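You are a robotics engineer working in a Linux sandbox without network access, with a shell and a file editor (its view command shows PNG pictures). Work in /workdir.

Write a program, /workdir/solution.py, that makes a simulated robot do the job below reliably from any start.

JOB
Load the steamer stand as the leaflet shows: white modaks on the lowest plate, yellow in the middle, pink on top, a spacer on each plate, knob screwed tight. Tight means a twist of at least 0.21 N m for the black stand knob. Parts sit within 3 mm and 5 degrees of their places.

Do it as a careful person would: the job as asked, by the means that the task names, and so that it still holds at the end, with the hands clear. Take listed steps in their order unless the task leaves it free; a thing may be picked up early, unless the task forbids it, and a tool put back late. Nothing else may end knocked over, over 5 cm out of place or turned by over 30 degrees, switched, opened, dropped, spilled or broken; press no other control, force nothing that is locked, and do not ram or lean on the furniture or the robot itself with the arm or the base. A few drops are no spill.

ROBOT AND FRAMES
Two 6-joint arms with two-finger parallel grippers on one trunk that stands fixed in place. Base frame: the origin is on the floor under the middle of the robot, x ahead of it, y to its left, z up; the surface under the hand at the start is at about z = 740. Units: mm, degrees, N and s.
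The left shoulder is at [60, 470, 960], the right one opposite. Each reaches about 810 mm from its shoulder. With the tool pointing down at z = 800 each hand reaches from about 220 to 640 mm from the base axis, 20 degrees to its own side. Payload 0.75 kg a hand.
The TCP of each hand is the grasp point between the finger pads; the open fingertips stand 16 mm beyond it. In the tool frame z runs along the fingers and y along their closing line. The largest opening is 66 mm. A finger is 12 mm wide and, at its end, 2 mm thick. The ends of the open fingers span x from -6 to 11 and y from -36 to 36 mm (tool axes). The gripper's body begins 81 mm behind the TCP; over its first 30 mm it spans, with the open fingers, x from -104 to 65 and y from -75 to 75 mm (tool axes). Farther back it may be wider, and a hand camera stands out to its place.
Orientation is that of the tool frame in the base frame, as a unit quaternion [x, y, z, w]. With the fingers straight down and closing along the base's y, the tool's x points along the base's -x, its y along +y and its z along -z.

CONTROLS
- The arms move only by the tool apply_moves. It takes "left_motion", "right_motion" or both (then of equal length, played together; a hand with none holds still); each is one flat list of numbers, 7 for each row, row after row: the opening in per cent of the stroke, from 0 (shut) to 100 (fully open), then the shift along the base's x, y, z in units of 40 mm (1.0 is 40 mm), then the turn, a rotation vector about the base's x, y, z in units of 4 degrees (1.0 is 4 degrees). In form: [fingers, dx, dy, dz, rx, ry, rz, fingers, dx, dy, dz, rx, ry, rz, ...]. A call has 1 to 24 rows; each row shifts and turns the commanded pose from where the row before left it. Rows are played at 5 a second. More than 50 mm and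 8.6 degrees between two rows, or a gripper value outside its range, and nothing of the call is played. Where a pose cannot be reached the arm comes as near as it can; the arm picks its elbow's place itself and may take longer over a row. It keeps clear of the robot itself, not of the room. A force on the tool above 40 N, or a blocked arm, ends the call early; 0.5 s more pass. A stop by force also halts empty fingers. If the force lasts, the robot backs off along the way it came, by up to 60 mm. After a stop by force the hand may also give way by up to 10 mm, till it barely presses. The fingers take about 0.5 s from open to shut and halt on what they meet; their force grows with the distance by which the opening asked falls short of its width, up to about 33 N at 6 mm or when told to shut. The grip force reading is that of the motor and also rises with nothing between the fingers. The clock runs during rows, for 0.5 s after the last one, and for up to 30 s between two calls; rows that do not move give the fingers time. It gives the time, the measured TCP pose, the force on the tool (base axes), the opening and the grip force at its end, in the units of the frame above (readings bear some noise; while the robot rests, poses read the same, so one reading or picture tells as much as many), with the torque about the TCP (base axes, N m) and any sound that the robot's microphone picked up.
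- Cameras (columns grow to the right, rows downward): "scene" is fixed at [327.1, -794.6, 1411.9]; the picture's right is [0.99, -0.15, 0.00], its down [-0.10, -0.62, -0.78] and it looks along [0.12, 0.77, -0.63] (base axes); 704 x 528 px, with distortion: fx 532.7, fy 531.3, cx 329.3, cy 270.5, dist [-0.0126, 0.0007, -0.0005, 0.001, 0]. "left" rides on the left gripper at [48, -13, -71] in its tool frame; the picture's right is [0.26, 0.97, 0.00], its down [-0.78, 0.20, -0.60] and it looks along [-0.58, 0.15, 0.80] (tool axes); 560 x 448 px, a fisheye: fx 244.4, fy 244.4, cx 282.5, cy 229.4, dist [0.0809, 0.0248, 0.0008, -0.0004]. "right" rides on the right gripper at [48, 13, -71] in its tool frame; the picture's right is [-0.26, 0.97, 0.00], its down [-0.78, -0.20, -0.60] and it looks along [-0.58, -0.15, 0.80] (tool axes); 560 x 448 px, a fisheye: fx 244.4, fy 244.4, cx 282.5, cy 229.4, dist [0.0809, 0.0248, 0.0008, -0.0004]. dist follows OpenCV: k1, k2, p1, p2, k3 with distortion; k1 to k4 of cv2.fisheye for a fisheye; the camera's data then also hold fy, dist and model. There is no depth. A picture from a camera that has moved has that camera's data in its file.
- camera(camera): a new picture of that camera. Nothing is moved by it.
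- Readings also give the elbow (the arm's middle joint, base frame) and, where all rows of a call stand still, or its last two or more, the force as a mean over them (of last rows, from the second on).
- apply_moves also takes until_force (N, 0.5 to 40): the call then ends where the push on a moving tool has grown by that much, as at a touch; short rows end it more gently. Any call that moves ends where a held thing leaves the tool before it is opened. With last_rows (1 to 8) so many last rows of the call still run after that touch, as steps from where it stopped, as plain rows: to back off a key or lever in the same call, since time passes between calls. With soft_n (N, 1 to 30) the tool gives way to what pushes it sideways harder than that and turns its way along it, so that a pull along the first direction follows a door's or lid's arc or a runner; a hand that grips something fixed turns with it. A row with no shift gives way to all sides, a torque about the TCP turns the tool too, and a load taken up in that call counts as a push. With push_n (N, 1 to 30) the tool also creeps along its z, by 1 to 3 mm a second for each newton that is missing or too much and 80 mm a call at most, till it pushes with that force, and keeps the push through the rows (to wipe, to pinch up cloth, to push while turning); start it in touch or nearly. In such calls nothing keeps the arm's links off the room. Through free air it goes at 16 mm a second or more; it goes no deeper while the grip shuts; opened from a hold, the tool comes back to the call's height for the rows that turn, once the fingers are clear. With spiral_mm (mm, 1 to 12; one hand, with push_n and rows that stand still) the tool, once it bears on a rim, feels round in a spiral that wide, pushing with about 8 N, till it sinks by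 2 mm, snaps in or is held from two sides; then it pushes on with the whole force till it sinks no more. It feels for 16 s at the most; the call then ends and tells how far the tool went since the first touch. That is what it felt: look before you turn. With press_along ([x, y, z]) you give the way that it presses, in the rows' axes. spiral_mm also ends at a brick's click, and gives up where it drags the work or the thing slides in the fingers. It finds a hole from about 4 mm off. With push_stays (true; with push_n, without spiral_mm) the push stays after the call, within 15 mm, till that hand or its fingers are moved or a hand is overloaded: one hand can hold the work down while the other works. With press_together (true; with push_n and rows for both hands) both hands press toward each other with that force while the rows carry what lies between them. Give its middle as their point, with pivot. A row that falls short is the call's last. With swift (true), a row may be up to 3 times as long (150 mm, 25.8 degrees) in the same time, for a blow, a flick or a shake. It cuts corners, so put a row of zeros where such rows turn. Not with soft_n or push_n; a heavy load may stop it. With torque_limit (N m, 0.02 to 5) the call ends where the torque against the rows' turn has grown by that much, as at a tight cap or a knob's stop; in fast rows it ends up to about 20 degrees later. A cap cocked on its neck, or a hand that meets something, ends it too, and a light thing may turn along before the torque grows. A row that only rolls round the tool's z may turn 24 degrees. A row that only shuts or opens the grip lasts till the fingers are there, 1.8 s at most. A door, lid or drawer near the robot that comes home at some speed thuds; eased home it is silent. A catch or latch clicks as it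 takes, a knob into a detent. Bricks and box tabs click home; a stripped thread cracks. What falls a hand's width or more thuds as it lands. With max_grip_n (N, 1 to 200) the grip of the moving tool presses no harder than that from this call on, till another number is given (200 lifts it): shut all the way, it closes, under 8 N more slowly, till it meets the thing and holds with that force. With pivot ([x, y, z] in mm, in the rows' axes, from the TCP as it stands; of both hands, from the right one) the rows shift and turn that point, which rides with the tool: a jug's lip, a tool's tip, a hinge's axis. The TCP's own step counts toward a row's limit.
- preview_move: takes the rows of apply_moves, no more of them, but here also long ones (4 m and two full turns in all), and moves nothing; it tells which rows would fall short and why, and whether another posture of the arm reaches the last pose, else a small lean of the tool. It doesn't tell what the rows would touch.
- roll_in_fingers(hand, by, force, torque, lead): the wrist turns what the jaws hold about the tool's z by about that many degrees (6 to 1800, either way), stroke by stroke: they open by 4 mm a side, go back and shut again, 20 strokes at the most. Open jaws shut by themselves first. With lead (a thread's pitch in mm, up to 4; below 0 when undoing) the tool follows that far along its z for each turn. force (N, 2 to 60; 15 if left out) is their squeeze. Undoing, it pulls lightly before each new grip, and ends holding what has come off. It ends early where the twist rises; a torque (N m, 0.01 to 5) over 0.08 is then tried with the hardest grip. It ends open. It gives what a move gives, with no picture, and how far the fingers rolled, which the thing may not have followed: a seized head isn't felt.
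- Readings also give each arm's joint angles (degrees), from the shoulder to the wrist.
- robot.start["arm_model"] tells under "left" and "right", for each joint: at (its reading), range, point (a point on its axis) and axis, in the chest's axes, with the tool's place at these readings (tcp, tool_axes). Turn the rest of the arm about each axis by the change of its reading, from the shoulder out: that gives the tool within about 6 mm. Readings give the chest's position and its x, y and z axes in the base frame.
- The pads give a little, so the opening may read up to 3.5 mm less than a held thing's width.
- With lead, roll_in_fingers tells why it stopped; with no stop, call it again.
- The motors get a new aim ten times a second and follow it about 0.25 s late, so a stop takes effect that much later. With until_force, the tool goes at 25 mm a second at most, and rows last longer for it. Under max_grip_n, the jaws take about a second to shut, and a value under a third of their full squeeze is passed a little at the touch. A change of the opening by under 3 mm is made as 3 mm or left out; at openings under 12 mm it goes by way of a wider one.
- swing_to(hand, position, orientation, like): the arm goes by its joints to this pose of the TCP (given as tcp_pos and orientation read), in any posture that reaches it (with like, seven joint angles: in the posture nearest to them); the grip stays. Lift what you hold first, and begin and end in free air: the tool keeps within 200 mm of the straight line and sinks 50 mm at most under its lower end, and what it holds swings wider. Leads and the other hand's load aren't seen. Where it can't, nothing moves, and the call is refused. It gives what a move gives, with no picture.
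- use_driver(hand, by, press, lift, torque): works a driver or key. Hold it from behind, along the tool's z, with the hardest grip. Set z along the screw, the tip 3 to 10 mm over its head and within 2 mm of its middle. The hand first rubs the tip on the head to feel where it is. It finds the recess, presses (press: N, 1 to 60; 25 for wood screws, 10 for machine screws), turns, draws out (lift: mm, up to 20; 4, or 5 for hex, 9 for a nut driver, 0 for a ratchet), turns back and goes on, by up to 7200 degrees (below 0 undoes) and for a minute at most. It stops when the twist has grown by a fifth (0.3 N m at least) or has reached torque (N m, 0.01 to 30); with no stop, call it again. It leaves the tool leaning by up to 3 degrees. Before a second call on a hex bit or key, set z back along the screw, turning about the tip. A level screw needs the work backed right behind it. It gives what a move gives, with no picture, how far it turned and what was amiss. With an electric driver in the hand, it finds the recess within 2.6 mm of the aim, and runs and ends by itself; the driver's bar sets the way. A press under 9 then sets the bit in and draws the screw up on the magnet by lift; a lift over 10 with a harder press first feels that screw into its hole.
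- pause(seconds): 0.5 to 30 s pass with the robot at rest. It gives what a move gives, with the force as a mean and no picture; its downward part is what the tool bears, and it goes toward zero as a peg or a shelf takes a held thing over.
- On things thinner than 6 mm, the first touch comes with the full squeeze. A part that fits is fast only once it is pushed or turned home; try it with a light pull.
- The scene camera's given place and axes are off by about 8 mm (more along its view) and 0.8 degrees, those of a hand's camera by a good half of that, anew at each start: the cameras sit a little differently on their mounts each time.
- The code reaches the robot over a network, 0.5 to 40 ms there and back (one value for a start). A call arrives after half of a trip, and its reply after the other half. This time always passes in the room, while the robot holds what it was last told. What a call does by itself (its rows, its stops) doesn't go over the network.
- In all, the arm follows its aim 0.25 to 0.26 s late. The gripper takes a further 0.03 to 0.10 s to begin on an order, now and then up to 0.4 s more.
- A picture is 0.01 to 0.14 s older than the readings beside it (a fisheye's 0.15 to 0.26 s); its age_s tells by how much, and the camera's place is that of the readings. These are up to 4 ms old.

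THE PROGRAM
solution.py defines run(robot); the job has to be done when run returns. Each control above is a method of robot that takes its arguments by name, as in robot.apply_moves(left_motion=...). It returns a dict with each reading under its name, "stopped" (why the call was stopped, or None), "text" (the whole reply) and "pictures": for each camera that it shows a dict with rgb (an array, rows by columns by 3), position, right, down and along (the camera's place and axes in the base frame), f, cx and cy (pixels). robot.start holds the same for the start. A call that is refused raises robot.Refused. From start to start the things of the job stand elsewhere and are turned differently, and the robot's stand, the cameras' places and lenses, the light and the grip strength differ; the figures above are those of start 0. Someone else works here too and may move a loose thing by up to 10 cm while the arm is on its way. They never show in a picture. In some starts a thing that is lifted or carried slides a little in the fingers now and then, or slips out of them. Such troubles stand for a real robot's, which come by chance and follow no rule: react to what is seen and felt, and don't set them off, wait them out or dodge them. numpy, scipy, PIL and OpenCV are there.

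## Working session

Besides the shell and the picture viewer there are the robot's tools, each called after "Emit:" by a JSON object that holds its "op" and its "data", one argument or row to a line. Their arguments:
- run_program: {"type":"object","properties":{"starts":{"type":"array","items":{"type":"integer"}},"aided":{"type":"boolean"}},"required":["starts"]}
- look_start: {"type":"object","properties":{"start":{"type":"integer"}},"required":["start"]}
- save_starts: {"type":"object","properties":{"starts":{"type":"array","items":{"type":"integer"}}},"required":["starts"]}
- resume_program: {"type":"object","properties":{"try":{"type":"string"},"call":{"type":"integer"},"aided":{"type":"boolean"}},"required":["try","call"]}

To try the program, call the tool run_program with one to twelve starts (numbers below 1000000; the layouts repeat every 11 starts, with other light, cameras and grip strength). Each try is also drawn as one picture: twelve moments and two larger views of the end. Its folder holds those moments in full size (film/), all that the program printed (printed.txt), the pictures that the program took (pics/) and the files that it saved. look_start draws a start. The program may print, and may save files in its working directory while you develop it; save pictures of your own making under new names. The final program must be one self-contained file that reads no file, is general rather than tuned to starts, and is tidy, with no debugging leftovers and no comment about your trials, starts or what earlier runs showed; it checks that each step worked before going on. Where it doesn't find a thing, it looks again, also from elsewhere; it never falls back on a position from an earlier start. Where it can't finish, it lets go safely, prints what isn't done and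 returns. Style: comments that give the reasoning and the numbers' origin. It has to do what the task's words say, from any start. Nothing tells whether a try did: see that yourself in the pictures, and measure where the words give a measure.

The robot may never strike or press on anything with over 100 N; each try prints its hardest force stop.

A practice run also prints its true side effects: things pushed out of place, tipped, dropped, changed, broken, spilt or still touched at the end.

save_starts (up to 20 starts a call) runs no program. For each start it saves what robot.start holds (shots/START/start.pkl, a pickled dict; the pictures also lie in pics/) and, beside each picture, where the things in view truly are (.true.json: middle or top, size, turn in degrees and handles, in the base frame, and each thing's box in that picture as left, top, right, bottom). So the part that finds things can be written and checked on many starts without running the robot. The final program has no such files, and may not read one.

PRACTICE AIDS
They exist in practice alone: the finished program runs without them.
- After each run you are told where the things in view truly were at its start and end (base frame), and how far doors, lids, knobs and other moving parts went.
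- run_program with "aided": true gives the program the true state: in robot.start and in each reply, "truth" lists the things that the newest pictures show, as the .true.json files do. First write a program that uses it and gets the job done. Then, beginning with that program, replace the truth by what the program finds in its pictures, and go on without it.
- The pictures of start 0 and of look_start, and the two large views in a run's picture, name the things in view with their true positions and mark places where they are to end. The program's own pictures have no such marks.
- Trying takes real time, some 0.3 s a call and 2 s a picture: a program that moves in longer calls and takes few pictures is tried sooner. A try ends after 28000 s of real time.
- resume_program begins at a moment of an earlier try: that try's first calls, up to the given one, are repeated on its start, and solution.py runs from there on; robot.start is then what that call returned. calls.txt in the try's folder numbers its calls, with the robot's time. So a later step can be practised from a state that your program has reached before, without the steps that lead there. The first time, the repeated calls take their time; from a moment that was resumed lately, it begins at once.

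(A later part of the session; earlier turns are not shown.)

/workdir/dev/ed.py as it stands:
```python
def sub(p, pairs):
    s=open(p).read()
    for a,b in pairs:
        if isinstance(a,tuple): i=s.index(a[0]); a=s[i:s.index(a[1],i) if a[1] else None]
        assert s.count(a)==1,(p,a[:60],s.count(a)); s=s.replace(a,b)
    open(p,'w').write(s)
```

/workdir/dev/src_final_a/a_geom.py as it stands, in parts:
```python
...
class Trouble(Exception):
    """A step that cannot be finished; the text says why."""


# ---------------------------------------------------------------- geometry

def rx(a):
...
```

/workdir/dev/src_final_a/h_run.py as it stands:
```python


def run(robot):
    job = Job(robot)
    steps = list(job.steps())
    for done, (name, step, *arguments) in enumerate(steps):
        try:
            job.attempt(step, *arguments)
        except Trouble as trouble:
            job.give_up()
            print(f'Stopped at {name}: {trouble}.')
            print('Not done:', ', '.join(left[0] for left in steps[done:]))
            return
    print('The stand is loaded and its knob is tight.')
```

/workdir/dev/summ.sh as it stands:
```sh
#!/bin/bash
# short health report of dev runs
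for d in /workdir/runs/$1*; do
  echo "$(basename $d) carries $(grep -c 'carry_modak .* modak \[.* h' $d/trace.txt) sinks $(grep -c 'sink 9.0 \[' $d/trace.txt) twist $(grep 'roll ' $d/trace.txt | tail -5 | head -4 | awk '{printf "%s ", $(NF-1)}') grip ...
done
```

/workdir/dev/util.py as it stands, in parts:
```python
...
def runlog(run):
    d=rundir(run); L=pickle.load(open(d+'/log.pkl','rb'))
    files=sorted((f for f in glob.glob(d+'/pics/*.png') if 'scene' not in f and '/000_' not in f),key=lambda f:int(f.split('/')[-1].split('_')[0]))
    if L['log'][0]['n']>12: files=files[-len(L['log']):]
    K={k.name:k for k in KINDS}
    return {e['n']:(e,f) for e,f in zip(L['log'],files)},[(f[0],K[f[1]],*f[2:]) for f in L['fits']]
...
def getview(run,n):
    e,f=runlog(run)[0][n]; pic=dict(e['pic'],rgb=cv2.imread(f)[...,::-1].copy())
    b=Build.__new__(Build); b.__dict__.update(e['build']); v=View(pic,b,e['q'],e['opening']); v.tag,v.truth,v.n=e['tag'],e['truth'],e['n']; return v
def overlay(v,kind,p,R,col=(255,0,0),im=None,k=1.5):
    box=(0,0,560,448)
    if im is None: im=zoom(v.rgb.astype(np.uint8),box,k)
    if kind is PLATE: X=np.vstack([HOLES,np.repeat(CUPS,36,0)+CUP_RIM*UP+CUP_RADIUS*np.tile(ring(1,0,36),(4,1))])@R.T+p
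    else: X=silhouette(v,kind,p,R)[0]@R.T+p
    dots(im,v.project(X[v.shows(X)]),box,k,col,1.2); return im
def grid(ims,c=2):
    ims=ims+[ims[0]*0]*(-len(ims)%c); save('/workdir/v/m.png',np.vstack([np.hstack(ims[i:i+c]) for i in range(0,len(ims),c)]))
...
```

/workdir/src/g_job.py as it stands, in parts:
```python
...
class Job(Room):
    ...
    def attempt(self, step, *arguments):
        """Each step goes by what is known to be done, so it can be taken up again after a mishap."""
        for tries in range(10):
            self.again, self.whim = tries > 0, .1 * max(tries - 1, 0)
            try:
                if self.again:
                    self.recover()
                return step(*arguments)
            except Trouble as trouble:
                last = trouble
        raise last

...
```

Emit:
{"op": "run_program", "data": {
  "starts": [318,319,320,321,322,325]
}}

```text
start 318: the program ran to its end; ended at 1635 s after 809 calls; force stops 0; side effects: none; picture: runs/051_start318/film.png
truly, at the start (base frame, mm): steamer stand foot middle [391.0, -32.0, 840.0], turned 78.0 degrees; steamer plate middle [457.0, 196.0, 750.0], turned -83.0 degrees; brass spacer middle [506.0, 377.0, 756.0], turned -31.0 degrees; white modak middle [465.0, -369.0, 764.0], turned -14.0 degrees; white modak middle [462.0, -225.0, 764.0], turned -88.0 degrees; white modak middle [677.0, -220.0, 764.0], turned -115.0 degrees; white modak middle [679.0, -292.0, 764.0], turned -78.0 degrees; steamer plate middle [687.0, 168.0, 750.0], turned -81.0 degrees; brass spacer middle [481.0, 427.0, 756.0], turned -110.0 degrees; yellow modak middle [681.0, -363.0, 764.0], turned -41.0 degrees; yellow modak middle [607.0, -293.0, 764.0], turned 171.0 degrees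; yellow modak middle [537.0, -367.0, 764.0], turned 97.0 degrees; yellow modak middle [605.0, -221.0, 764.0], turned 134.0 degrees; steamer plate middle [682.0, 405.0, 750.0], turned -36.0 degrees; brass spacer middle [310.0, 202.0, 756.0], turned -57.0 degrees; pink modak middle [533.0, -223.0, 764.0], turned 23.0 degrees
truly, at the end (base frame, mm): steamer stand foot middle [316.0, -22.0, 840.0], turned 70.0 degrees; steamer plate middle [317.0, -22.0, 780.0], turned 150.0 degrees; white modak middle [268.0, -35.0, 794.0], turned 42.0 degrees; white modak middle [331.0, -70.0, 794.0], turned -16.0 degrees; steamer plate middle [316.0, -22.0, 832.0], turned -125.0 degrees; brass spacer middle [316.0, -22.0, 910.0], turned -72.0 degrees; yellow modak middle [323.0, -72.0, 846.0], turned -165.0 degrees; yellow modak middle [267.0, -32.0, 846.0], turned -152.0 degrees; yellow modak middle [365.0, -14.0, 846.0], turned -70.0 degrees; steamer plate middle [316.0, -22.0, 884.0], turned -31.0 degrees; pink modak middle [365.0, -11.0, 897.0], turned 113.0 degrees; pink modak middle [329.0, -70.0, 897.0], turned 0.0 degrees; pink modak middle [268.0, -34.0, 897.0], turned -22.0 degrees; pink modak middle [305.0, 28.0, 897.0], turned -160.0 degrees; black stand knob middle [316.0, -22.0, 939.0], turned 56.0 degrees; steel tray with a banana leaf middle [571.0, -294.0, 744.0], turned -88.0 degrees
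452 the spacer is not where it was
569 the pink modak is not where it was

start 319: the program ran to its end; ended at 1500 s after 763 calls; force stops 0; side effects: none; picture: runs/051_start319/film.png
truly, at the start (base frame, mm): steamer stand foot middle [551.0, -63.0, 840.0], turned -96.0 degrees; steamer plate middle [435.0, 147.0, 750.0], turned -78.0 degrees; brass spacer middle [369.0, 281.0, 756.0], turned -13.0 degrees; white modak middle [387.0, -437.0, 764.0], turned 1.0 degrees; white modak middle [345.0, -300.0, 764.0], turned -73.0 degrees; white modak middle [551.0, -236.0, 764.0], turned -100.0 degrees; white modak middle [573.0, -305.0, 764.0], turned -63.0 degrees; steamer plate middle [692.0, 129.0, 750.0], turned -85.0 degrees; brass spacer middle [506.0, 394.0, 756.0], turned 106.0 degrees; yellow modak middle [594.0, -374.0, 764.0], turned -26.0 degrees; yellow modak middle [504.0, -326.0, 764.0], turned -174.0 degrees; yellow modak middle [456.0, -416.0, 764.0], turned 112.0 degrees; yellow modak middle [483.0, -257.0, 764.0], turned 149.0 degrees; steamer plate middle [681.0, 376.0, 750.0], turned 145.0 degrees; brass spacer middle [302.0, 220.0, 756.0], turned 136.0 degrees; pink modak middle [414.0, -278.0, 764.0], turned 38.0 degrees
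truly, at the end (base frame, mm): steamer stand foot middle [318.0, -27.0, 840.0], turned -79.0 degrees; steamer plate middle [318.0, -27.0, 780.0], turned 149.0 degrees; white modak middle [330.0, -75.0, 794.0], turned -83.0 degrees; white modak middle [269.0, -39.0, 794.0], turned 87.0 degrees; steamer plate middle [318.0, -27.0, 884.0], turned -36.0 degrees; brass spacer middle [318.0, -26.0, 910.0], turned 143.0 degrees; yellow modak middle [330.0, -76.0, 846.0], turned -155.0 degrees; yellow modak middle [271.0, -38.0, 846.0], turned -79.0 degrees; steamer plate middle [318.0, -27.0, 832.0], turned 59.0 degrees; pink modak middle [269.0, -34.0, 897.0], turned 32.0 degrees; pink modak middle [367.0, -18.0, 897.0], turned -112.0 degrees; pink modak middle [326.0, -76.0, 897.0], turned -48.0 degrees; pink modak middle [310.0, 23.0, 897.0], turned -138.0 degrees; black stand knob middle [318.0, -27.0, 939.0], turned -79.0 degrees; steel tray with a banana leaf middle [469.0, -337.0, 744.0], turned -73.0 degrees

start 320: the program ran to its end; ended at 1566 s after 776 calls; force stops 0; side effects: none; picture: runs/051_start320/film.png
truly, at the start (base frame, mm): steamer stand foot middle [581.0, -140.0, 840.0], turned -92.0 degrees; steamer plate middle [461.0, 67.0, 750.0], turned -101.0 degrees; white modak middle [446.0, -463.0, 764.0], turned -15.0 degrees; white modak middle [443.0, -319.0, 764.0], turned -89.0 degrees; white modak middle [659.0, -315.0, 764.0], turned -116.0 degrees; white modak middle [660.0, -387.0, 764.0], turned -79.0 degrees; steamer plate middle [671.0, 102.0, 750.0], turned -78.0 degrees; brass spacer middle [377.0, 275.0, 756.0], turned -149.0 degrees; yellow modak middle [662.0, -459.0, 764.0], turned -42.0 degrees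; yellow modak middle [588.0, -389.0, 764.0], turned 170.0 degrees; yellow modak middle [518.0, -462.0, 764.0], turned 96.0 degrees; yellow modak middle [587.0, -317.0, 764.0], turned 133.0 degrees; steamer plate middle [666.0, 368.0, 750.0], turned 107.0 degrees; brass spacer middle [519.0, 235.0, 756.0], turned 156.0 degrees; pink modak middle [515.0, -318.0, 764.0], turned 22.0 degrees; pink modak middle [516.0, -390.0, 764.0], turned 59.0 degrees
truly, at the end (base frame, mm): steamer stand foot middle [317.0, -20.0, 840.0], turned -63.0 degrees; steamer plate middle [317.0, -20.0, 780.0], turned -123.0 degrees; white modak middle [268.0, -30.0, 794.0], turned -165.0 degrees; white modak middle [328.0, -70.0, 794.0], turned 93.0 degrees; steamer plate middle [317.0, -20.0, 884.0], turned -121.0 degrees; yellow modak middle [327.0, -70.0, 846.0], turned -129.0 degrees; yellow modak middle [268.0, -31.0, 846.0], turned -72.0 degrees; yellow modak middle [367.0, -12.0, 846.0], turned -77.0 degrees; steamer plate middle [317.0, -21.0, 832.0], turned 56.0 degrees; brass spacer middle [317.0, -20.0, 910.0], turned 177.0 degrees; pink modak middle [328.0, -69.0, 897.0], turned 105.0 degrees; pink modak middle [268.0, -32.0, 897.0], turned 76.0 degrees; pink modak middle [365.0, -7.0, 897.0], turned 92.0 degrees; pink modak middle [304.0, 30.0, 897.0], turned -148.0 degrees; black stand knob middle [317.0, -20.0, 939.0], turned -166.0 degrees; steel tray with a banana leaf middle [552.0, -389.0, 744.0], turned -89.0 degrees
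351 the yellow modak is not where it was

start 321: the program ran to its end; ended at 1805 s after 889 calls; force stops 0; side effects: none; picture: runs/051_start321/film.png
truly, at the start (base frame, mm): steamer stand foot middle [448.0, -67.0, 840.0], turned 160.0 degrees; steamer plate middle [458.0, 172.0, 750.0], turned -87.0 degrees; brass spacer middle [407.0, 404.0, 756.0], turned 109.0 degrees; white modak middle [450.0, -427.0, 764.0], turned -18.0 degrees; white modak middle [455.0, -283.0, 764.0], turned -92.0 degrees; white modak middle [671.0, -290.0, 764.0], turned -119.0 degrees; white modak middle [668.0, -362.0, 764.0], turned -82.0 degrees; steamer plate middle [689.0, 114.0, 750.0], turned -75.0 degrees; brass spacer middle [520.0, 390.0, 756.0], turned -3.0 degrees; yellow modak middle [666.0, -434.0, 764.0], turned -45.0 degrees; yellow modak middle [596.0, -360.0, 764.0], turned 167.0 degrees; yellow modak middle [522.0, -429.0, 764.0], turned 93.0 degrees; yellow modak middle [599.0, -288.0, 764.0], turned 130.0 degrees; steamer plate middle [758.0, 330.0, 750.0], turned -79.0 degrees; brass spacer middle [462.0, 327.0, 756.0], turned -130.0 degrees; pink modak middle [527.0, -285.0, 764.0], turned 19.0 degrees
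truly, at the end (base frame, mm): steamer stand foot middle [314.0, -18.0, 840.0], turned 162.0 degrees; steamer plate middle [315.0, -18.0, 780.0], turned 151.0 degrees; white modak middle [267.0, -32.0, 794.0], turned 52.0 degrees; white modak middle [328.0, -66.0, 794.0], turned -8.0 degrees; steamer plate middle [314.0, -18.0, 884.0], turned -121.0 degrees; brass spacer middle [314.0, -18.0, 910.0], turned 15.0 degrees; yellow modak middle [363.0, -22.0, 846.0], turned 46.0 degrees; yellow modak middle [263.0, -13.0, 845.0], turned 150.0 degrees; yellow modak middle [310.0, -68.0, 846.0], turned 129.0 degrees; steamer plate middle [314.0, -18.0, 832.0], turned 130.0 degrees; pink modak middle [328.0, -66.0, 897.0], turned 96.0 degrees; pink modak middle [302.0, 31.0, 897.0], turned -70.0 degrees; pink modak middle [266.0, -30.0, 897.0], turned -73.0 degrees; pink modak middle [363.0, -5.0, 897.0], turned 124.0 degrees; black stand knob middle [314.0, -18.0, 939.0], turned -77.0 degrees; steel tray with a banana leaf middle [560.0, -358.0, 744.0], turned -92.0 degrees
105 the plate is not in the fingers as it should be

start 322: the program ran to its end; ended at 1598 s after 778 calls; force stops 0; side effects: none; picture: runs/051_start322/film.png
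truly, at the start (base frame, mm): steamer stand foot middle [594.0, -87.0, 840.0], turned 85.0 degrees; steamer plate middle [431.0, 99.0, 750.0], turned -84.0 degrees; brass spacer middle [272.0, 172.0, 756.0], turned -163.0 degrees; white modak middle [470.0, -439.0, 764.0], turned 2.0 degrees; white modak middle [425.0, -302.0, 764.0], turned -72.0 degrees; white modak middle [631.0, -235.0, 764.0], turned -99.0 degrees; white modak middle [653.0, -304.0, 764.0], turned -62.0 degrees; steamer plate middle [689.0, 116.0, 750.0], turned -86.0 degrees; brass spacer middle [412.0, 291.0, 756.0], turned -117.0 degrees; yellow modak middle [675.0, -372.0, 764.0], turned -25.0 degrees; yellow modak middle [585.0, -326.0, 764.0], turned -173.0 degrees; yellow modak middle [539.0, -417.0, 764.0], turned 113.0 degrees; yellow modak middle [562.0, -258.0, 764.0], turned 150.0 degrees; steamer plate middle [626.0, 376.0, 750.0], turned -86.0 degrees; brass spacer middle [509.0, 327.0, 756.0], turned -164.0 degrees; pink modak middle [494.0, -280.0, 764.0], turned 39.0 degrees
truly, at the end (base frame, mm): steamer stand foot middle [311.0, -24.0, 840.0], turned 109.0 degrees; steamer plate middle [310.0, -24.0, 780.0], turned -120.0 degrees; white modak middle [262.0, -36.0, 794.0], turned 41.0 degrees; white modak middle [323.0, -72.0, 794.0], turned -22.0 degrees; steamer plate middle [311.0, -24.0, 884.0], turned -125.0 degrees; yellow modak middle [319.0, -74.0, 846.0], turned -119.0 degrees; yellow modak middle [261.0, -33.0, 846.0], turned -80.0 degrees; steamer plate middle [311.0, -24.0, 832.0], turned -125.0 degrees; brass spacer middle [311.0, -24.0, 910.0], turned -142.0 degrees; pink modak middle [320.0, -73.0, 897.0], turned 115.0 degrees; pink modak middle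 [262.0, -33.0, 897.0], turned 82.0 degrees; pink modak middle [302.0, 22.0, 897.0], turned -57.0 degrees; pink modak middle [360.0, -17.0, 897.0], turned 144.0 degrees; black stand knob middle [311.0, -24.0, 939.0], turned -36.0 degrees; steel tray with a banana leaf middle [550.0, -337.0, 744.0], turned -72.0 degrees

start 325: the program ran to its end; ended at 1789 s after 894 calls; force stops 0; side effects: none; picture: runs/051_start325/film.png
truly, at the start (base frame, mm): steamer stand foot middle [646.0, -110.0, 840.0], turned 93.0 degrees; steamer plate middle [388.0, 36.0, 750.0], turned 47.0 degrees; brass spacer middle [370.0, 220.0, 756.0], turned -30.0 degrees; white modak middle [488.0, -421.0, 764.0], turned -12.0 degrees; white modak middle [478.0, -277.0, 764.0], turned -86.0 degrees; white modak middle [694.0, -263.0, 764.0], turned -113.0 degrees; white modak middle [698.0, -335.0, 764.0], turned -76.0 degrees; steamer plate middle [680.0, 85.0, 750.0], turned -70.0 degrees; brass spacer middle [417.0, 232.0, 756.0], turned -122.0 degrees; yellow modak middle [703.0, -406.0, 764.0], turned -39.0 degrees; yellow modak middle [627.0, -339.0, 764.0], turned 173.0 degrees; yellow modak middle [560.0, -416.0, 764.0], turned 99.0 degrees; yellow modak middle [622.0, -268.0, 764.0], turned 136.0 degrees; steamer plate middle [696.0, 284.0, 750.0], turned -54.0 degrees; brass spacer middle [486.0, 381.0, 756.0], turned -152.0 degrees; pink modak middle [550.0, -272.0, 764.0], turned 25.0 degrees
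truly, at the end (base frame, mm): steamer stand foot middle [305.0, -9.0, 840.0], turned 123.0 degrees; steamer plate middle [305.0, -9.0, 780.0], turned -25.0 degrees; white modak middle [257.0, -25.0, 794.0], turned 128.0 degrees; white modak middle [322.0, -55.0, 794.0], turned -7.0 degrees; steamer plate middle [306.0, -9.0, 884.0], turned -121.0 degrees; yellow modak middle [314.0, -59.0, 846.0], turned -169.0 degrees; yellow modak middle [256.0, -19.0, 846.0], turned -70.0 degrees; yellow modak middle [355.0, -1.0, 846.0], turned -68.0 degrees; steamer plate middle [306.0, -9.0, 832.0], turned -124.0 degrees; brass spacer middle [305.0, -10.0, 910.0], turned 90.0 degrees; pink modak middle [319.0, -58.0, 897.0], turned 56.0 degrees; pink modak middle [354.0, 2.0, 897.0], turned -148.0 degrees; pink modak middle [258.0, -22.0, 897.0], turned -6.0 degrees; pink modak middle [292.0, 39.0, 897.0], turned -151.0 degrees; black stand knob middle [305.0, -9.0, 939.0], turned 38.0 degrees; steel tray with a banana leaf middle [591.0, -342.0, 744.0], turned -86.0 degrees
73 the left arm was stopped: stopped in row 6 (left hand): the held thing
103 the plate is not where it was
```

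```bash
cd /workdir && dev/summ.sh 051; cd runs; echo == 318; grep -n -B3 -A7 'TROUBLE' 051_start318/trace.txt | cut -c1-160 | grep -v 'search\|recover\|rod '; echo == 321; grep -n -B22 -A6 'TROUBLE' 051_start321/trace.txt | cut -c1-170; grep -n 'draw_in\|enter left\|> locate' 051_start321/trace.txt 051_start325/trace.txt| cut -c10-130
```

```text
051_start318 carries 37 sinks 11 twist 0.44 0.46 0.54 0.56  grip 33.7 knob 7.3 -0.5  worst 1.5 nofit 2 !! 0
051_start319 carries 39 sinks 7 twist 0.39 0.45 0.49 0.55  grip 33.2 knob 6.2 -1.3  worst 2.2 nofit 0 !! 0
051_start320 carries 37 sinks 7 twist 0.20 0.24 0.36 0.49  grip 32.9 knob 6.5 -0.7  worst 1.2 nofit 2 !! 0
051_start321 carries 42 sinks 7 twist 0.39 0.43 0.47 0.51  grip 23.9 knob 6.1 -1.0  worst 4.8 nofit 2 !! 0
051_start322 carries 39 sinks 7 twist 0.38 0.40 0.49 0.51  grip 32.5 knob 7.9 0.8  worst 2.0 nofit 1 !! 0
051_start325 carries 42 sinks 7 twist 0.43 0.44 0.51 0.53  grip 33.5 knob 7.1 -0.2  worst 3.0 nofit 2 !! 1
== 318
266-[449 949s]    sight<take spacer [482.1 440.9 741.7] lean 0.0 d [-7.8 -6.8  1.7 -0.   0.  -0.2] seen 1.00 share 0.36 fill 0.74 
267-[451 954s]    settle True 1 [ 0.3  0.9  0.1 -0.2 -0.3  0.3]
268-[452 954s]    sight<take spacer NO FIT [482.1 440.9 741.7] 
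269:[452 954s] TROUBLE the spacer is not where it was
272-[468 985s] thread spacer 
--
335-[565 1186s] carry_modak pink modak [ 538.2 -290.4  745. ] h18 t10 h24 t10 
336-[565 1186s] take right pink modak [ 538.2 -290.4  745. ] h18 t10
337-[569 1197s]    sight<take pink modak NO FIT [ 538.2 -290.4  745. ] 
338:[569 1197s] TROUBLE the pink modak is not where it was
341-[584 1226s] fill pink modak
342-[584 1226s] carry_modak pink modak [ 613.4 -359.   745. ] h-108 t10 h24 t10 
343-[584 1226s] take right pink modak [ 613.4 -359.   745. ] h-108 t10
344-[588 1234s]    sight<take pink modak [ 612.9 -362.   743.9] lean 0.4 d [-0.5 -3.  -1.1 -0.2 -0.3 19.6] seen 1.00 share 0.56 fill 0.99 
345-[590 1240s]    settle True 1 [-0.2  0.5  0.9  0.4  0.3  0.3]
== 321
6-[67 172s] map yellow modak 4 [ 521. -431.] [ 667. -437.] [ 599. -291.] [ 597. -363.]
7-[67 172s] map pink modak 4 [ 592. -434.] [ 452. -356.] [ 524. -359.] [ 527. -288.]
8-[67 172s] map fallen spacer 0
9-[67 172s] chi [0.4 0.7 1.7 2.5] 3 [True, True] [ 0.3 -0.5 -0.  -1.6 -1.9  3.2 -1.3 -0.1 -1.8  0.   0.4  5.3 -1.7 -8.7 -0.4 -0.3 -0.5] [-0.7  0.2 -0.3  0.9  0.8  0.8  1.
10-[67 172s] CHECKPOINT 1 MB 349 cpu 34
11-[67 172s] thread plate 
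12-[67 172s] bring_stand
13-[70 191s]    sight<bring_stand stand [361.1 -90.4 740.1] lean 0.3 d [ 0.1  0.1  0.1 -0.3  0.   1.4] seen 1.00 share 0.88 fill 0.99 
14-[73 200s]    shut 7.7 24.3 q [-49.  58.  61. -60.  55.  96.]
15-[85 229s] locate_rod h-120 t52
16-[88 235s]    rod -1.41 at -41
17-[90 238s]    rod -3.62 at -23
18-[92 241s]    rod -5.10 at -5
19-[92 241s]  -> locate_rod [309.2 -25.6 740. ]
20-[92 241s] take left plate [461.8 169.9 740. ] h3 t52
21-[96 251s]    sight<take plate [461.3 169.7 739.5] lean 0.2 d [-0.5 -0.2 -0.5 -0.1 -0.1  0. ] holes 17 
22-[98 256s]    settle True 1 [-0.3 -0.7 -0.3  0.2  0.2 -0. ]
23-[99 256s]    sight<take plate [460.9 169.5 739.8] lean 0.1 d [-0.4 -0.2  0.3  0.1  0.1 -0.1] holes 11 
24-[100 258s]    shut 21.4 23.9 q [ -52.   41.  109.  101.   43. -145.]
25-[102 261s]    check_hold<take plate [460.5 169.7 786.2] lean 0.4 d [ 0.4  0.2  0.3 -0.3 -0.1 -0. ] holes 10 hold [17.8  0.2 15.1] 
26-[104 272s] enter left  h-120 t52
27-[105 272s]    check_hold<enter plate NO FIT [307.7 -24.7 964.6] 
28:[105 272s] TROUBLE the plate is not in the fingers as it should be
29-[106 272s] recover
30-[107 273s]    shut 21.2 24.3 q [-48.  29.  77. -53.  69.  89.]
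31-[112 290s]    sink 7.9 [ 1.1 -0.7  0. ] F [-1.3, 1.9, 3.7]
32-[115 294s]    sight<set_down plate [462.6 167.4 738.8] lean 0.2 d [-1.3 -0.7 -1.  -0.6  1.   3.1] holes 18 
33-[117 300s] search left
34-[127 321s] thread plate 
321/trace.txt:19:[92 241s]  -> locate_rod [309.2 -25.6 740. ]
321/trace.txt:26:[104 272s] enter left  h-120 t52
321/trace.txt:42:[162 400s]  -> locate_rod [317.4 -19.9 740. ]
321/trace.txt:49:[174 431s] enter left  h-120 t52
321/trace.txt:63:[194 468s]  -> locate_rod [316.8 -19.4 740. ]
321/trace.txt:70:[206 498s] enter left  h-90 t52
321/trace.txt:147:[314 716s]  -> locate_rod [317.6 -20.2 740. ]
321/trace.txt:154:[328 748s] enter left  h-120 t52
321/trace.txt:168:[347 783s]  -> locate_rod [317.  -19.7 740. ]
321/trace.txt:175:[359 807s] enter left  h-90 t52
321/trace.txt:279:[522 1114s] draw_in plate [691.6 109.7 740. ] 
321/trace.txt:280:[525 1120s]    sight<draw_in plate [692.4 109.9 740. ] lean 0.1 d [ 0.8  0.2  0.   0.  -0.1 -0. ] holes
321/trace.txt:288:[545 1166s]  -> locate_rod [316.8 -19.4 740. ]
321/trace.txt:295:[556 1190s] enter left  h-90 t52
321/trace.txt:310:[575 1228s]  -> locate_rod [316.7 -19.6 740. ]
321/trace.txt:317:[587 1254s] enter left  h-35 t52
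321/trace.txt:394:[702 1476s]  -> locate_rod [317. -20. 740.]
321/trace.txt:401:[716 1507s] enter left  h-40 t52
325/trace.txt:50:[168 399s]  -> locate_rod [311.9 -16.8 740. ]
325/trace.txt:57:[181 430s] enter left  h-90 t52
325/trace.txt:71:[201 466s]  -> locate_rod [312.  -16.8 740. ]
325/trace.txt:78:[213 497s] enter left  h-90 t52
325/trace.txt:185:[368 798s]  -> locate_rod [312.1 -16.2 740. ]
325/trace.txt:192:[381 824s] enter left  h-90 t44
325/trace.txt:206:[402 861s]  -> locate_rod [311.9 -16.2 740. ]
325/trace.txt:213:[414 888s] enter left  h-85 t52
325/trace.txt:289:[530 1114s] draw_in plate [688.9  70.4 740. ] 
325/trace.txt:290:[534 1121s]    sight<draw_in plate [690.3  72.5 740.3] lean 0.3 d [ 1.3  2.1  0.3  0.  -0.3  0.3] holes
325/trace.txt:298:[554 1168s]  -> locate_rod [312.3 -16.  740. ]
325/trace.txt:305:[564 1190s] enter left  h-90 t44
325/trace.txt:319:[586 1226s]  -> locate_rod [311.8 -16.2 740. ]
325/trace.txt:326:[598 1254s] enter left  h-85 t52
325/trace.txt:403:[720 1487s]  -> locate_rod [312.5 -17.1 740. ]
325/trace.txt:410:[731 1510s] enter left  h-40 t52
```

```bash
cd /workdir/runs; grep -n 'map spacer' 051_start318/trace.txt; sed -n 263,283p 051_start318/trace.txt | cut -c1-150 | grep -v 'rod '; echo; grep -B13 -A14 'placed \[.*\(4\.[0-9]\|3\.[0-9]\)' 051_start321/trace.txt | cut -c1-175 | head -32; cd ../dev; cat > v7.py <<'EOF'
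from util import *
run='051_start318'; F=runlog(run)[1]; ims=[]
for f in F:
    if f[0] in (449,452):
        v=getview(run,f[0]); ims.append(overlay(v,f[1],f[2],f[3],k=1.2))
grid(ims)
EOF
python3 v7.py
```

```text
3:[59 145s] map spacer 4 [490. 448.] [308. 205.] [478. 432.] [503. 382.]
[445 939s] take left spacer [489.9 447.7 740. ] h-125 t52
[449 949s]    sight<take spacer [482.1 440.9 741.7] lean 0.0 d [-7.8 -6.8  1.7 -0.   0.  -0.2] seen 1.00 share 0.36 fill 0.74 
[451 954s]    settle True 1 [ 0.3  0.9  0.1 -0.2 -0.3  0.3]
[452 954s]    sight<take spacer NO FIT [482.1 440.9 741.7] 
[452 954s] TROUBLE the spacer is not where it was
[453 954s] recover
[458 966s] search left
[468 985s] thread spacer 
[480 1011s] take left spacer [477.7 431.6 740. ] h-75 t52
[484 1021s]    sight<take spacer [478.6 430.9 739.4] lean 0.1 d [ 0.9 -0.7 -0.6 -0.1  0.  -0. ] seen 1.00 share 0.86 fill 1.00 
[487 1027s]    settle True 2 [ 0.6  0.5  0.5  0.1 -0.1 -0.2]
[488 1027s]    sight<take spacer [478.6 430.3 739.5] lean 0.1 d [-0.  -0.6  0.1 -0.  -0.1  0.9] seen 1.00 share 0.81 fill 1.00 
[489 1029s]    shut 19.9 32.8 q [ 16.  41. 109. -67.  57. 145.]
[491 1032s]    check_hold<take spacer [477.8 430.7 787.5] lean 1.1 d [ 0.3  0.2  0.2 -0.  -1.1 -0.5] seen 0.80 share 0.78 fill 1.00 hold [17.   0.4 16

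[429 947s]    sight<take yellow modak [363.7  -9.5 825.4] lean 0.7 d [ 0.9 -0.9  0.1 -0.6 -0.1  0.2] seen 1.00 share 0.74 fill 1.00 
[431 952s]    settle True 1 [-0.8 -0.9  0.1 -0.4  0.2  0.2]
[432 952s]    sight<take yellow modak [363.8  -9.4 826.5] lean 0.3 d [ 0.   0.1  1.2  0.2  0.4 -0.6] seen 1.00 share 0.65 fill 0.95 
[433 954s]    shut 32.6 4.5 q [  47.   50.   57.   29.   78. -106.]
[435 957s]    check_hold<take yellow modak [364.5  -8.7 871.9] lean 0.1 d [-0.  -0.4 -0.2  0.1  0.3  0.8] seen 0.84 share 0.63 fill 0.94 hold [ 8.6  0.4 19.4] 
[437 960s]    check_hold<carry_modak yellow modak [365.4  -7.2 870.5] lean 0.7 d [ 0.4 -0.4  0.  -0.6 -0.5  0. ] seen 0.83 share 0.64 fill 0.95 hold [ 9.1  0.4 19.1] 
[437 960s]    see_plate<carry_modak plate [317.  -20.6 821.9] lean 0.3 d [ 0.8 -0.7  0.3  0.1 -0.1  0.2] holes 14 
[439 963s]    check_hold<carry_modak yellow modak [365.5  -8.4 833.8] lean 0.9 d [ 0.1  0.1 -0.1 -0.6 -0.7 -0.1] seen 0.84 share 0.56 fill 0.93 hold [ 9.1  0.3 19.2] 
[439 963s]    see_plate<carry_modak plate [316.9 -21.4 821.8] lean 0.5 d [-0.1 -0.8 -0.  -0.5  0.  -0. ] holes 13 
[445 972s]    settle True 6 [0.2 0.3 1.1 0.5 0.8 0.5]
[449 978s]    see_plate<carry_modak plate NO FIT [316.9 -21.4 821.8] 
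[449 978s]    see_plate<carry_modak plate [317.  -20.  821.9] lean 0.2 d [ 1.2  0.4  0.1  0.6 -0.1  0.2] holes 16 
[449 978s]    see_modak<carry_modak yellow modak [368.8 -19.8 825.8] lean 0.3 d [ 1.8  4.8 -0.2 -0.4 -0.  10.9] seen 1.00 share 0.75 fill 1.00 
[449 978s]  -> placed [-1.6 -4.5 -0.3] True 
[449 978s] carry_modak yellow modak [368.8 -19.8 825.8] h-42 t10 h-42 t10 
[449 978s] take right yellow modak [368.8 -19.8 825.8] h-42 t10
[453 990s]    sight<take yellow modak [368.9 -19.7 826.8] lean 0.7 d [ 0.   0.   0.9 -0.5  0.2 -0.2] seen 1.00 share 0.67 fill 0.82 
[457 998s]    settle True 3 [ 0.8  0.8  0.7  0.9 -0.6 -0.5]
[458 998s]    sight<take yellow modak [369.1 -19.5 825.9] lean 0.3 d [ 0.2  0.2 -0.8  0.6  0.3  0.1] seen 1.00 share 0.64 fill 0.82 
[459 1000s]    shut 32.4 4.0 q [52. 45. 60.  9. 75. 90.]
[461 1003s]    check_hold<take yellow modak [370.1 -21.7 870.2] lean 0.8 d [ 0.5 -0.3 -1.   0.3  0.3  0.2] seen 0.81 share 0.63 fill 0.76 hold [-0.7  0.2 23.6] 
[463 1006s]    check_hold<carry_modak yellow modak [368.1 -23.9 873.6] lean 0.4 d [ 0.1 -0.1 -0.2  0.  -0.1  0. ] seen 0.81 share 0.61 fill 0.77 hold [-0.8  0.1 23.8] 
[463 1006s]    see_plate<carry_modak plate [316.7 -19.5 822.2] lean 0.3 d [-0.3  0.5  0.2 -0.4  0.1  0.1] holes 12 
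[465 1009s]    check_hold<carry_modak yellow modak [365.1 -23.  835. ] lean 0.3 d [-0.1  0.1  0.1  0.2  0.1 -0.3] seen 0.81 share 0.60 fill 0.75 hold [-0.7  0.2 23.7] 
[465 1009s]    see_plate<carry_modak plate [316.5 -19.8 822. ] lean 0.1 d [-0.3 -0.3 -0.2  0.2 -0.1  0. ] holes 10 
[471 1019s]    settle True 6 [-0.4  0.5  0.3  0.3  0.1 -0.1]
[475 1025s]    see_plate<carry_modak plate [317.2 -19.2 821.7] lean 0.4 d [ 0.7  0.6 -0.3  0.2 -0.3 -0.5] holes 17 
[475 1025s]    see_modak<carry_modak yellow modak [366.6 -23.5 826. ] lean 0.2 d [-0.4 -0.2 -0.1 -0.4  0.3 10. ] seen 1.00 share 0.65 fill 0.81 
```

View /workdir/v/m.png

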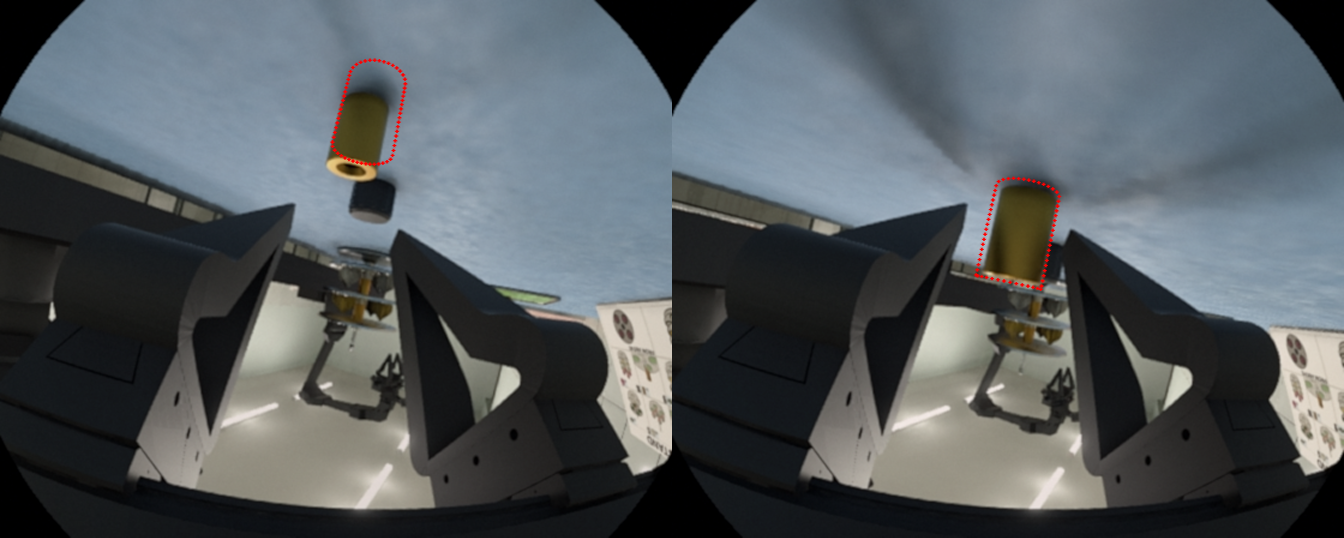

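```bash
cd /workdir && python3 - <<'EOF'
import sys; sys.path.insert(0,'dev')
from ed import sub
sub('src/a_geom.py', [('''    """A step that cannot be finished; the text says why."""
''','''    """A step that cannot be finished; the text says why."""


MISHAPS = Trouble, ValueError, IndexError, cv2.error   # a picture with nothing usable in it may upset a fit
''')])
sub('src/g_job.py', [('''            except Trouble as trouble:
                last = trouble''','''            except MISHAPS as trouble:
                last = trouble'''),
('''            except Trouble as trouble:
                print(f'While''','''            except MISHAPS as trouble:
                print(f'While''')])
sub('src/h_run.py', [('except Trouble as trouble','except MISHAPS as trouble')])
EOF
./build.sh && cp solution.py dev/final_e.py && awk 'length>120' solution.py; grep -n 'Dev\.\|truth\|open(\|pickle\|print(' solution.py; python3 -c "import ast;ast.parse(open('solution.py').read())"; wc -l solution.py
```

```text
1996:                print(f'While letting go: {trouble}.')
2016:            print(f'Stopped at {name}: {trouble}.')
2017:            print('Not done:', ', '.join(left[0] for left in steps[done:]))
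2019:    print('The stand is loaded and its knob is tight.')
2019 solution.py
```

Emit:
{"op": "run_program", "data": {
  "starts": [400,401,402,403,404,405]
}}

```text
start 400: the program ran to its end; ended at 2003 s after 937 calls; force stops 0; side effects: none; picture: runs/052_start400/film.png
truly, at the start (base frame, mm): steamer stand foot middle [529.0, -82.0, 840.0], turned 57.0 degrees; steamer plate middle [410.0, 126.0, 750.0], turned -90.0 degrees; brass spacer middle [479.0, 320.0, 756.0], turned 104.0 degrees; white modak middle [484.0, -390.0, 764.0], turned -16.0 degrees; white modak middle [483.0, -246.0, 764.0], turned -90.0 degrees; white modak middle [699.0, -245.0, 764.0], turned -117.0 degrees; white modak middle [699.0, -317.0, 764.0], turned -80.0 degrees; steamer plate middle [616.0, 159.0, 750.0], turned -78.0 degrees; brass spacer middle [427.0, 244.0, 756.0], turned -132.0 degrees; yellow modak middle [700.0, -389.0, 764.0], turned -43.0 degrees; yellow modak middle [627.0, -317.0, 764.0], turned 169.0 degrees; yellow modak middle [556.0, -389.0, 764.0], turned 95.0 degrees; yellow modak middle [627.0, -245.0, 764.0], turned 132.0 degrees; steamer plate middle [754.0, 402.0, 750.0], turned -121.0 degrees; brass spacer middle [592.0, 347.0, 756.0], turned 82.0 degrees; pink modak middle [555.0, -245.0, 764.0], turned 21.0 degrees
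truly, at the end (base frame, mm): steamer stand foot middle [312.0, -24.0, 840.0], turned 50.0 degrees; steamer plate middle [255.0, 72.0, 750.0], turned -25.0 degrees; brass spacer middle [312.0, -24.0, 858.0], turned -20.0 degrees; white modak middle [263.0, -37.0, 794.0], turned 45.0 degrees; white modak middle [324.0, -72.0, 794.0], turned -9.0 degrees; white modak middle [361.0, -11.0, 794.0], turned 66.0 degrees; steamer plate middle [312.0, -24.0, 780.0], turned 150.0 degrees; yellow modak middle [298.0, 25.0, 846.0], turned -57.0 degrees; yellow modak middle [325.0, -72.0, 846.0], turned -160.0 degrees; yellow modak middle [265.0, -37.0, 846.0], turned -73.0 degrees; yellow modak middle [360.0, -11.0, 846.0], turned -79.0 degrees; steamer plate middle [312.0, -24.0, 832.0], turned 150.0 degrees; brass spacer middle [592.0, 347.0, 756.0], turned 82.0 degrees; pink modak middle [555.0, -245.0, 764.0], turned 21.0 degrees; pink modak middle [555.0, -317.0, 764.0], turned 58.0 degrees; pink modak middle [628.0, -389.0, 764.0], turned -154.0 degrees
Stopped at plate 3: no plate is in sight.
Not done: plate 3, spacer 3, the pink modaks, the knob

start 401: the program ran to its end; ended at 1781 s after 878 calls; force stops 0; side effects: none; picture: runs/052_start401/film.png
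truly, at the start (base frame, mm): steamer stand foot middle [453.0, 35.0, 840.0], turned -114.0 degrees; steamer plate middle [513.0, 245.0, 750.0], turned -105.0 degrees; brass spacer middle [528.0, 527.0, 756.0], turned -122.0 degrees; white modak middle [474.0, -321.0, 764.0], turned -23.0 degrees; white modak middle [492.0, -178.0, 764.0], turned -97.0 degrees; white modak middle [706.0, -205.0, 764.0], turned -124.0 degrees; white modak middle [697.0, -277.0, 764.0], turned -87.0 degrees; steamer plate middle [737.0, 226.0, 750.0], turned -72.0 degrees; brass spacer middle [535.0, 377.0, 756.0], turned -67.0 degrees; yellow modak middle [688.0, -348.0, 764.0], turned -50.0 degrees; yellow modak middle [626.0, -268.0, 764.0], turned 162.0 degrees; yellow modak middle [545.0, -330.0, 764.0], turned 88.0 degrees; yellow modak middle [635.0, -196.0, 764.0], turned 125.0 degrees; steamer plate middle [773.0, 467.0, 750.0], turned -37.0 degrees; brass spacer middle [374.0, 381.0, 756.0], turned 3.0 degrees; pink modak middle [564.0, -187.0, 764.0], turned 14.0 degrees
truly, at the end (base frame, mm): steamer stand foot middle [314.0, -23.0, 840.0], turned -133.0 degrees; steamer plate middle [314.0, -23.0, 780.0], turned 153.0 degrees; brass spacer middle [315.0, -23.0, 910.0], turned -122.0 degrees; white modak middle [266.0, -39.0, 794.0], turned 38.0 degrees; white modak middle [329.0, -70.0, 794.0], turned -50.0 degrees; steamer plate middle [315.0, -23.0, 884.0], turned -125.0 degrees; yellow modak middle [365.0, -16.0, 846.0], turned 70.0 degrees; yellow modak middle [320.0, -73.0, 846.0], turned -134.0 degrees; yellow modak middle [265.0, -32.0, 846.0], turned -147.0 degrees; steamer plate middle [314.0, -23.0, 832.0], turned -126.0 degrees; pink modak middle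 [306.0, 26.0, 897.0], turned 61.0 degrees; pink modak middle [323.0, -73.0, 897.0], turned -149.0 degrees; pink modak middle [364.0, -15.0, 897.0], turned -120.0 degrees; pink modak middle [266.0, -31.0, 897.0], turned -73.0 degrees; black stand knob middle [314.0, -23.0, 939.0], turned -118.0 degrees; steel tray with a banana leaf middle [590.0, -263.0, 744.0], turned -97.0 degrees
The stand is loaded and its knob is tight.

start 402: the program ran to its end; ended at 1699 s after 835 calls; force stops 0; side effects: none; picture: runs/052_start402/film.png
truly, at the start (base frame, mm): steamer stand foot middle [646.0, -109.0, 840.0], turned 93.0 degrees; steamer plate middle [388.0, 36.0, 750.0], turned 47.0 degrees; brass spacer middle [370.0, 220.0, 756.0], turned -30.0 degrees; white modak middle [488.0, -421.0, 764.0], turned -12.0 degrees; white modak middle [478.0, -277.0, 764.0], turned -86.0 degrees; white modak middle [694.0, -263.0, 764.0], turned -113.0 degrees; white modak middle [698.0, -334.0, 764.0], turned -76.0 degrees; steamer plate middle [680.0, 85.0, 750.0], turned -70.0 degrees; brass spacer middle [417.0, 232.0, 756.0], turned -122.0 degrees; yellow modak middle [703.0, -406.0, 764.0], turned -39.0 degrees; yellow modak middle [627.0, -339.0, 764.0], turned 173.0 degrees; yellow modak middle [560.0, -416.0, 764.0], turned 99.0 degrees; yellow modak middle [622.0, -267.0, 764.0], turned 136.0 degrees; steamer plate middle [696.0, 284.0, 750.0], turned -54.0 degrees; brass spacer middle [486.0, 381.0, 756.0], turned -152.0 degrees; pink modak middle [550.0, -272.0, 764.0], turned 25.0 degrees
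truly, at the end (base frame, mm): steamer stand foot middle [309.0, -13.0, 840.0], turned 123.0 degrees; steamer plate middle [309.0, -13.0, 780.0], turned -28.0 degrees; white modak middle [260.0, -27.0, 794.0], turned 128.0 degrees; white modak middle [294.0, 34.0, 794.0], turned -54.0 degrees; white modak middle [324.0, -61.0, 794.0], turned -14.0 degrees; steamer plate middle [309.0, -13.0, 884.0], turned -122.0 degrees; yellow modak middle [296.0, 35.0, 846.0], turned -52.0 degrees; yellow modak middle [319.0, -62.0, 846.0], turned -169.0 degrees; yellow modak middle [261.0, -23.0, 846.0], turned -93.0 degrees; yellow modak middle [357.0, -3.0, 846.0], turned -75.0 degrees; steamer plate middle [309.0, -13.0, 832.0], turned -122.0 degrees; brass spacer middle [309.0, -13.0, 910.0], turned 136.0 degrees; pink modak middle [260.0, -24.0, 897.0], turned -22.0 degrees; pink modak middle [358.0, -2.0, 897.0], turned -155.0 degrees; pink modak middle [298.0, 36.0, 897.0], turned -72.0 degrees; pink modak middle [320.0, -60.0, 897.0], turned 40.0 degrees
The stand is loaded and its knob is tight.

start 403: the program ran to its end; ended at 1541 s after 755 calls; force stops 0; side effects: none; picture: runs/052_start403/film.png
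truly, at the start (base frame, mm): steamer stand foot middle [530.0, 35.0, 840.0], turned -88.0 degrees; steamer plate middle [422.0, 212.0, 750.0], turned -93.0 degrees; brass spacer middle [340.0, 478.0, 756.0], turned 19.0 degrees; white modak middle [344.0, -287.0, 764.0], turned -23.0 degrees; white modak middle [362.0, -144.0, 764.0], turned -97.0 degrees; white modak middle [576.0, -172.0, 764.0], turned -124.0 degrees; white modak middle [567.0, -243.0, 764.0], turned -87.0 degrees; steamer plate middle [686.0, 221.0, 750.0], turned -87.0 degrees; brass spacer middle [606.0, 418.0, 756.0], turned -158.0 degrees; yellow modak middle [558.0, -314.0, 764.0], turned -50.0 degrees; yellow modak middle [496.0, -234.0, 764.0], turned 162.0 degrees; yellow modak middle [415.0, -296.0, 764.0], turned 88.0 degrees; yellow modak middle [505.0, -162.0, 764.0], turned 125.0 degrees; steamer plate middle [741.0, 465.0, 750.0], turned 13.0 degrees; brass spacer middle [486.0, 395.0, 756.0], turned -65.0 degrees; pink modak middle [434.0, -153.0, 764.0], turned 14.0 degrees
truly, at the end (base frame, mm): steamer stand foot middle [310.0, -17.0, 840.0], turned -109.0 degrees; steamer plate middle [310.0, -17.0, 780.0], turned 151.0 degrees; brass spacer middle [310.0, -17.0, 910.0], turned -161.0 degrees; white modak middle [262.0, -30.0, 794.0], turned 40.0 degrees; white modak middle [324.0, -64.0, 794.0], turned 39.0 degrees; steamer plate middle [310.0, -18.0, 832.0], turned 150.0 degrees; yellow modak middle [263.0, -31.0, 846.0], turned -65.0 degrees; yellow modak middle [323.0, -66.0, 845.0], turned 160.0 degrees; steamer plate middle [310.0, -17.0, 884.0], turned -30.0 degrees; pink modak middle [261.0, -31.0, 897.0], turned -4.0 degrees; pink modak middle [359.0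, -3.0, 897.0], turned -148.0 degrees; pink modak middle [323.0, -65.0, 897.0], turned -78.0 degrees; pink modak middle [298.0, 32.0, 897.0], turned 180.0 degrees; black stand knob middle [310.0, -17.0, 939.0], turned -38.0 degrees; steel tray with a banana leaf middle [460.0, -229.0, 744.0], turned -97.0 degrees
The stand is loaded and its knob is tight.

start 404: the program ran to its end; ended at 1599 s after 797 calls; force stops 0; side effects: none; picture: runs/052_start404/film.png
truly, at the start (base frame, mm): steamer stand foot middle [621.0, -119.0, 840.0], turned 1.0 degrees; steamer plate middle [392.0, -23.0, 750.0], turned -89.0 degrees; brass spacer middle [447.0, 168.0, 756.0], turned 138.0 degrees; white modak middle [457.0, -507.0, 764.0], turned -4.0 degrees; white modak middle [426.0, -366.0, 764.0], turned -78.0 degrees; white modak middle [637.0, -320.0, 764.0], turned -105.0 degrees; white modak middle [652.0, -390.0, 764.0], turned -68.0 degrees; steamer plate middle [647.0, 86.0, 750.0], turned -58.0 degrees; brass spacer middle [519.0, 255.0, 756.0], turned 109.0 degrees; yellow modak middle [668.0, -460.0, 764.0], turned -31.0 degrees; yellow modak middle [582.0, -406.0, 764.0], turned -179.0 degrees; yellow modak middle [527.0, -491.0, 764.0], turned 107.0 degrees; yellow modak middle [566.0, -335.0, 764.0], turned 144.0 degrees; steamer plate middle [653.0, 331.0, 750.0], turned -93.0 degrees; brass spacer middle [370.0, 227.0, 756.0], turned -160.0 degrees; pink modak middle [496.0, -351.0, 764.0], turned 33.0 degrees
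truly, at the end (base frame, mm): steamer stand foot middle [320.0, -16.0, 840.0], turned 21.0 degrees; steamer plate middle [319.0, -16.0, 832.0], turned -120.0 degrees; white modak middle [272.0, -29.0, 794.0], turned -166.0 degrees; white modak middle [307.0, 34.0, 794.0], turned -48.0 degrees; white modak middle [333.0, -64.0, 794.0], turned 40.0 degrees; steamer plate middle [320.0, -16.0, 884.0], turned -121.0 degrees; brass spacer middle [320.0, -16.0, 910.0], turned 139.0 degrees; yellow modak middle [305.0, 34.0, 846.0], turned -86.0 degrees; yellow modak middle [271.0, -29.0, 846.0], turned -64.0 degrees; yellow modak middle [333.0, -64.0, 846.0], turned -157.0 degrees; steamer plate middle [320.0, -15.0, 780.0], turned 151.0 degrees; pink modak middle [367.0, -5.0, 897.0], turned -172.0 degrees; pink modak middle [272.0, -28.0, 897.0], turned 87.0 degrees; pink modak middle [333.0, -64.0, 897.0], turned -94.0 degrees; pink modak middle [308.0, 33.0, 897.0], turned -131.0 degrees; black stand knob middle [320.0, -16.0, 939.0], turned -94.0 degrees
The stand is loaded and its knob is tight.

start 405: the program ran to its end; ended at 1562 s after 774 calls; force stops 0; side effects: none; picture: runs/052_start405/film.png
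truly, at the start (base frame, mm): steamer stand foot middle [620.0, -84.0, 840.0], turned -124.0 degrees; steamer plate middle [462.0, 125.0, 750.0], turned -81.0 degrees; brass spacer middle [448.0, 334.0, 756.0], turned 11.0 degrees; white modak middle [456.0, -406.0, 764.0], turned -12.0 degrees; white modak middle [446.0, -262.0, 764.0], turned -86.0 degrees; white modak middle [661.0, -247.0, 764.0], turned -113.0 degrees; white modak middle [666.0, -319.0, 764.0], turned -76.0 degrees; steamer plate middle [680.0, 135.0, 750.0], turned -70.0 degrees; brass spacer middle [497.0, 328.0, 756.0], turned -142.0 degrees; yellow modak middle [671.0, -391.0, 764.0], turned -39.0 degrees; yellow modak middle [594.0, -324.0, 764.0], turned 173.0 degrees; yellow modak middle [527.0, -401.0, 764.0], turned 99.0 degrees; yellow modak middle [590.0, -252.0, 764.0], turned 136.0 degrees; steamer plate middle [717.0, 355.0, 750.0], turned -49.0 degrees; brass spacer middle [390.0, 396.0, 756.0], turned -150.0 degrees; pink modak middle [518.0, -257.0, 764.0], turned 25.0 degrees
truly, at the end (base frame, mm): steamer stand foot middle [313.0, -23.0, 840.0], turned -101.0 degrees; steamer plate middle [313.0, -23.0, 780.0], turned -120.0 degrees; white modak middle [266.0, -36.0, 794.0], turned 159.0 degrees; white modak middle [326.0, -71.0, 794.0], turned -8.0 degrees; steamer plate middle [313.0, -24.0, 832.0], turned -121.0 degrees; yellow modak middle [325.0, -73.0, 846.0], turned 14.0 degrees; yellow modak middle [362.0, -12.0, 846.0], turned 93.0 degrees; yellow modak middle [265.0, -36.0, 846.0], turned 160.0 degrees; steamer plate middle [313.0, -24.0, 884.0], turned -122.0 degrees; brass spacer middle [313.0, -23.0, 910.0], turned -76.0 degrees; pink modak middle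 [302.0, 25.0, 897.0], turned -84.0 degrees; pink modak middle [324.0, -72.0, 897.0], turned 145.0 degrees; pink modak middle [264.0, -34.0, 897.0], turned 156.0 degrees; pink modak middle [362.0, -12.0, 897.0], turned 124.0 degrees; black stand knob middle [313.0, -23.0, 939.0], turned 43.0 degrees; steel tray with a banana leaf middle [559.0, -327.0, 744.0], turned -86.0 degrees
The stand is loaded and its knob is tight.
```

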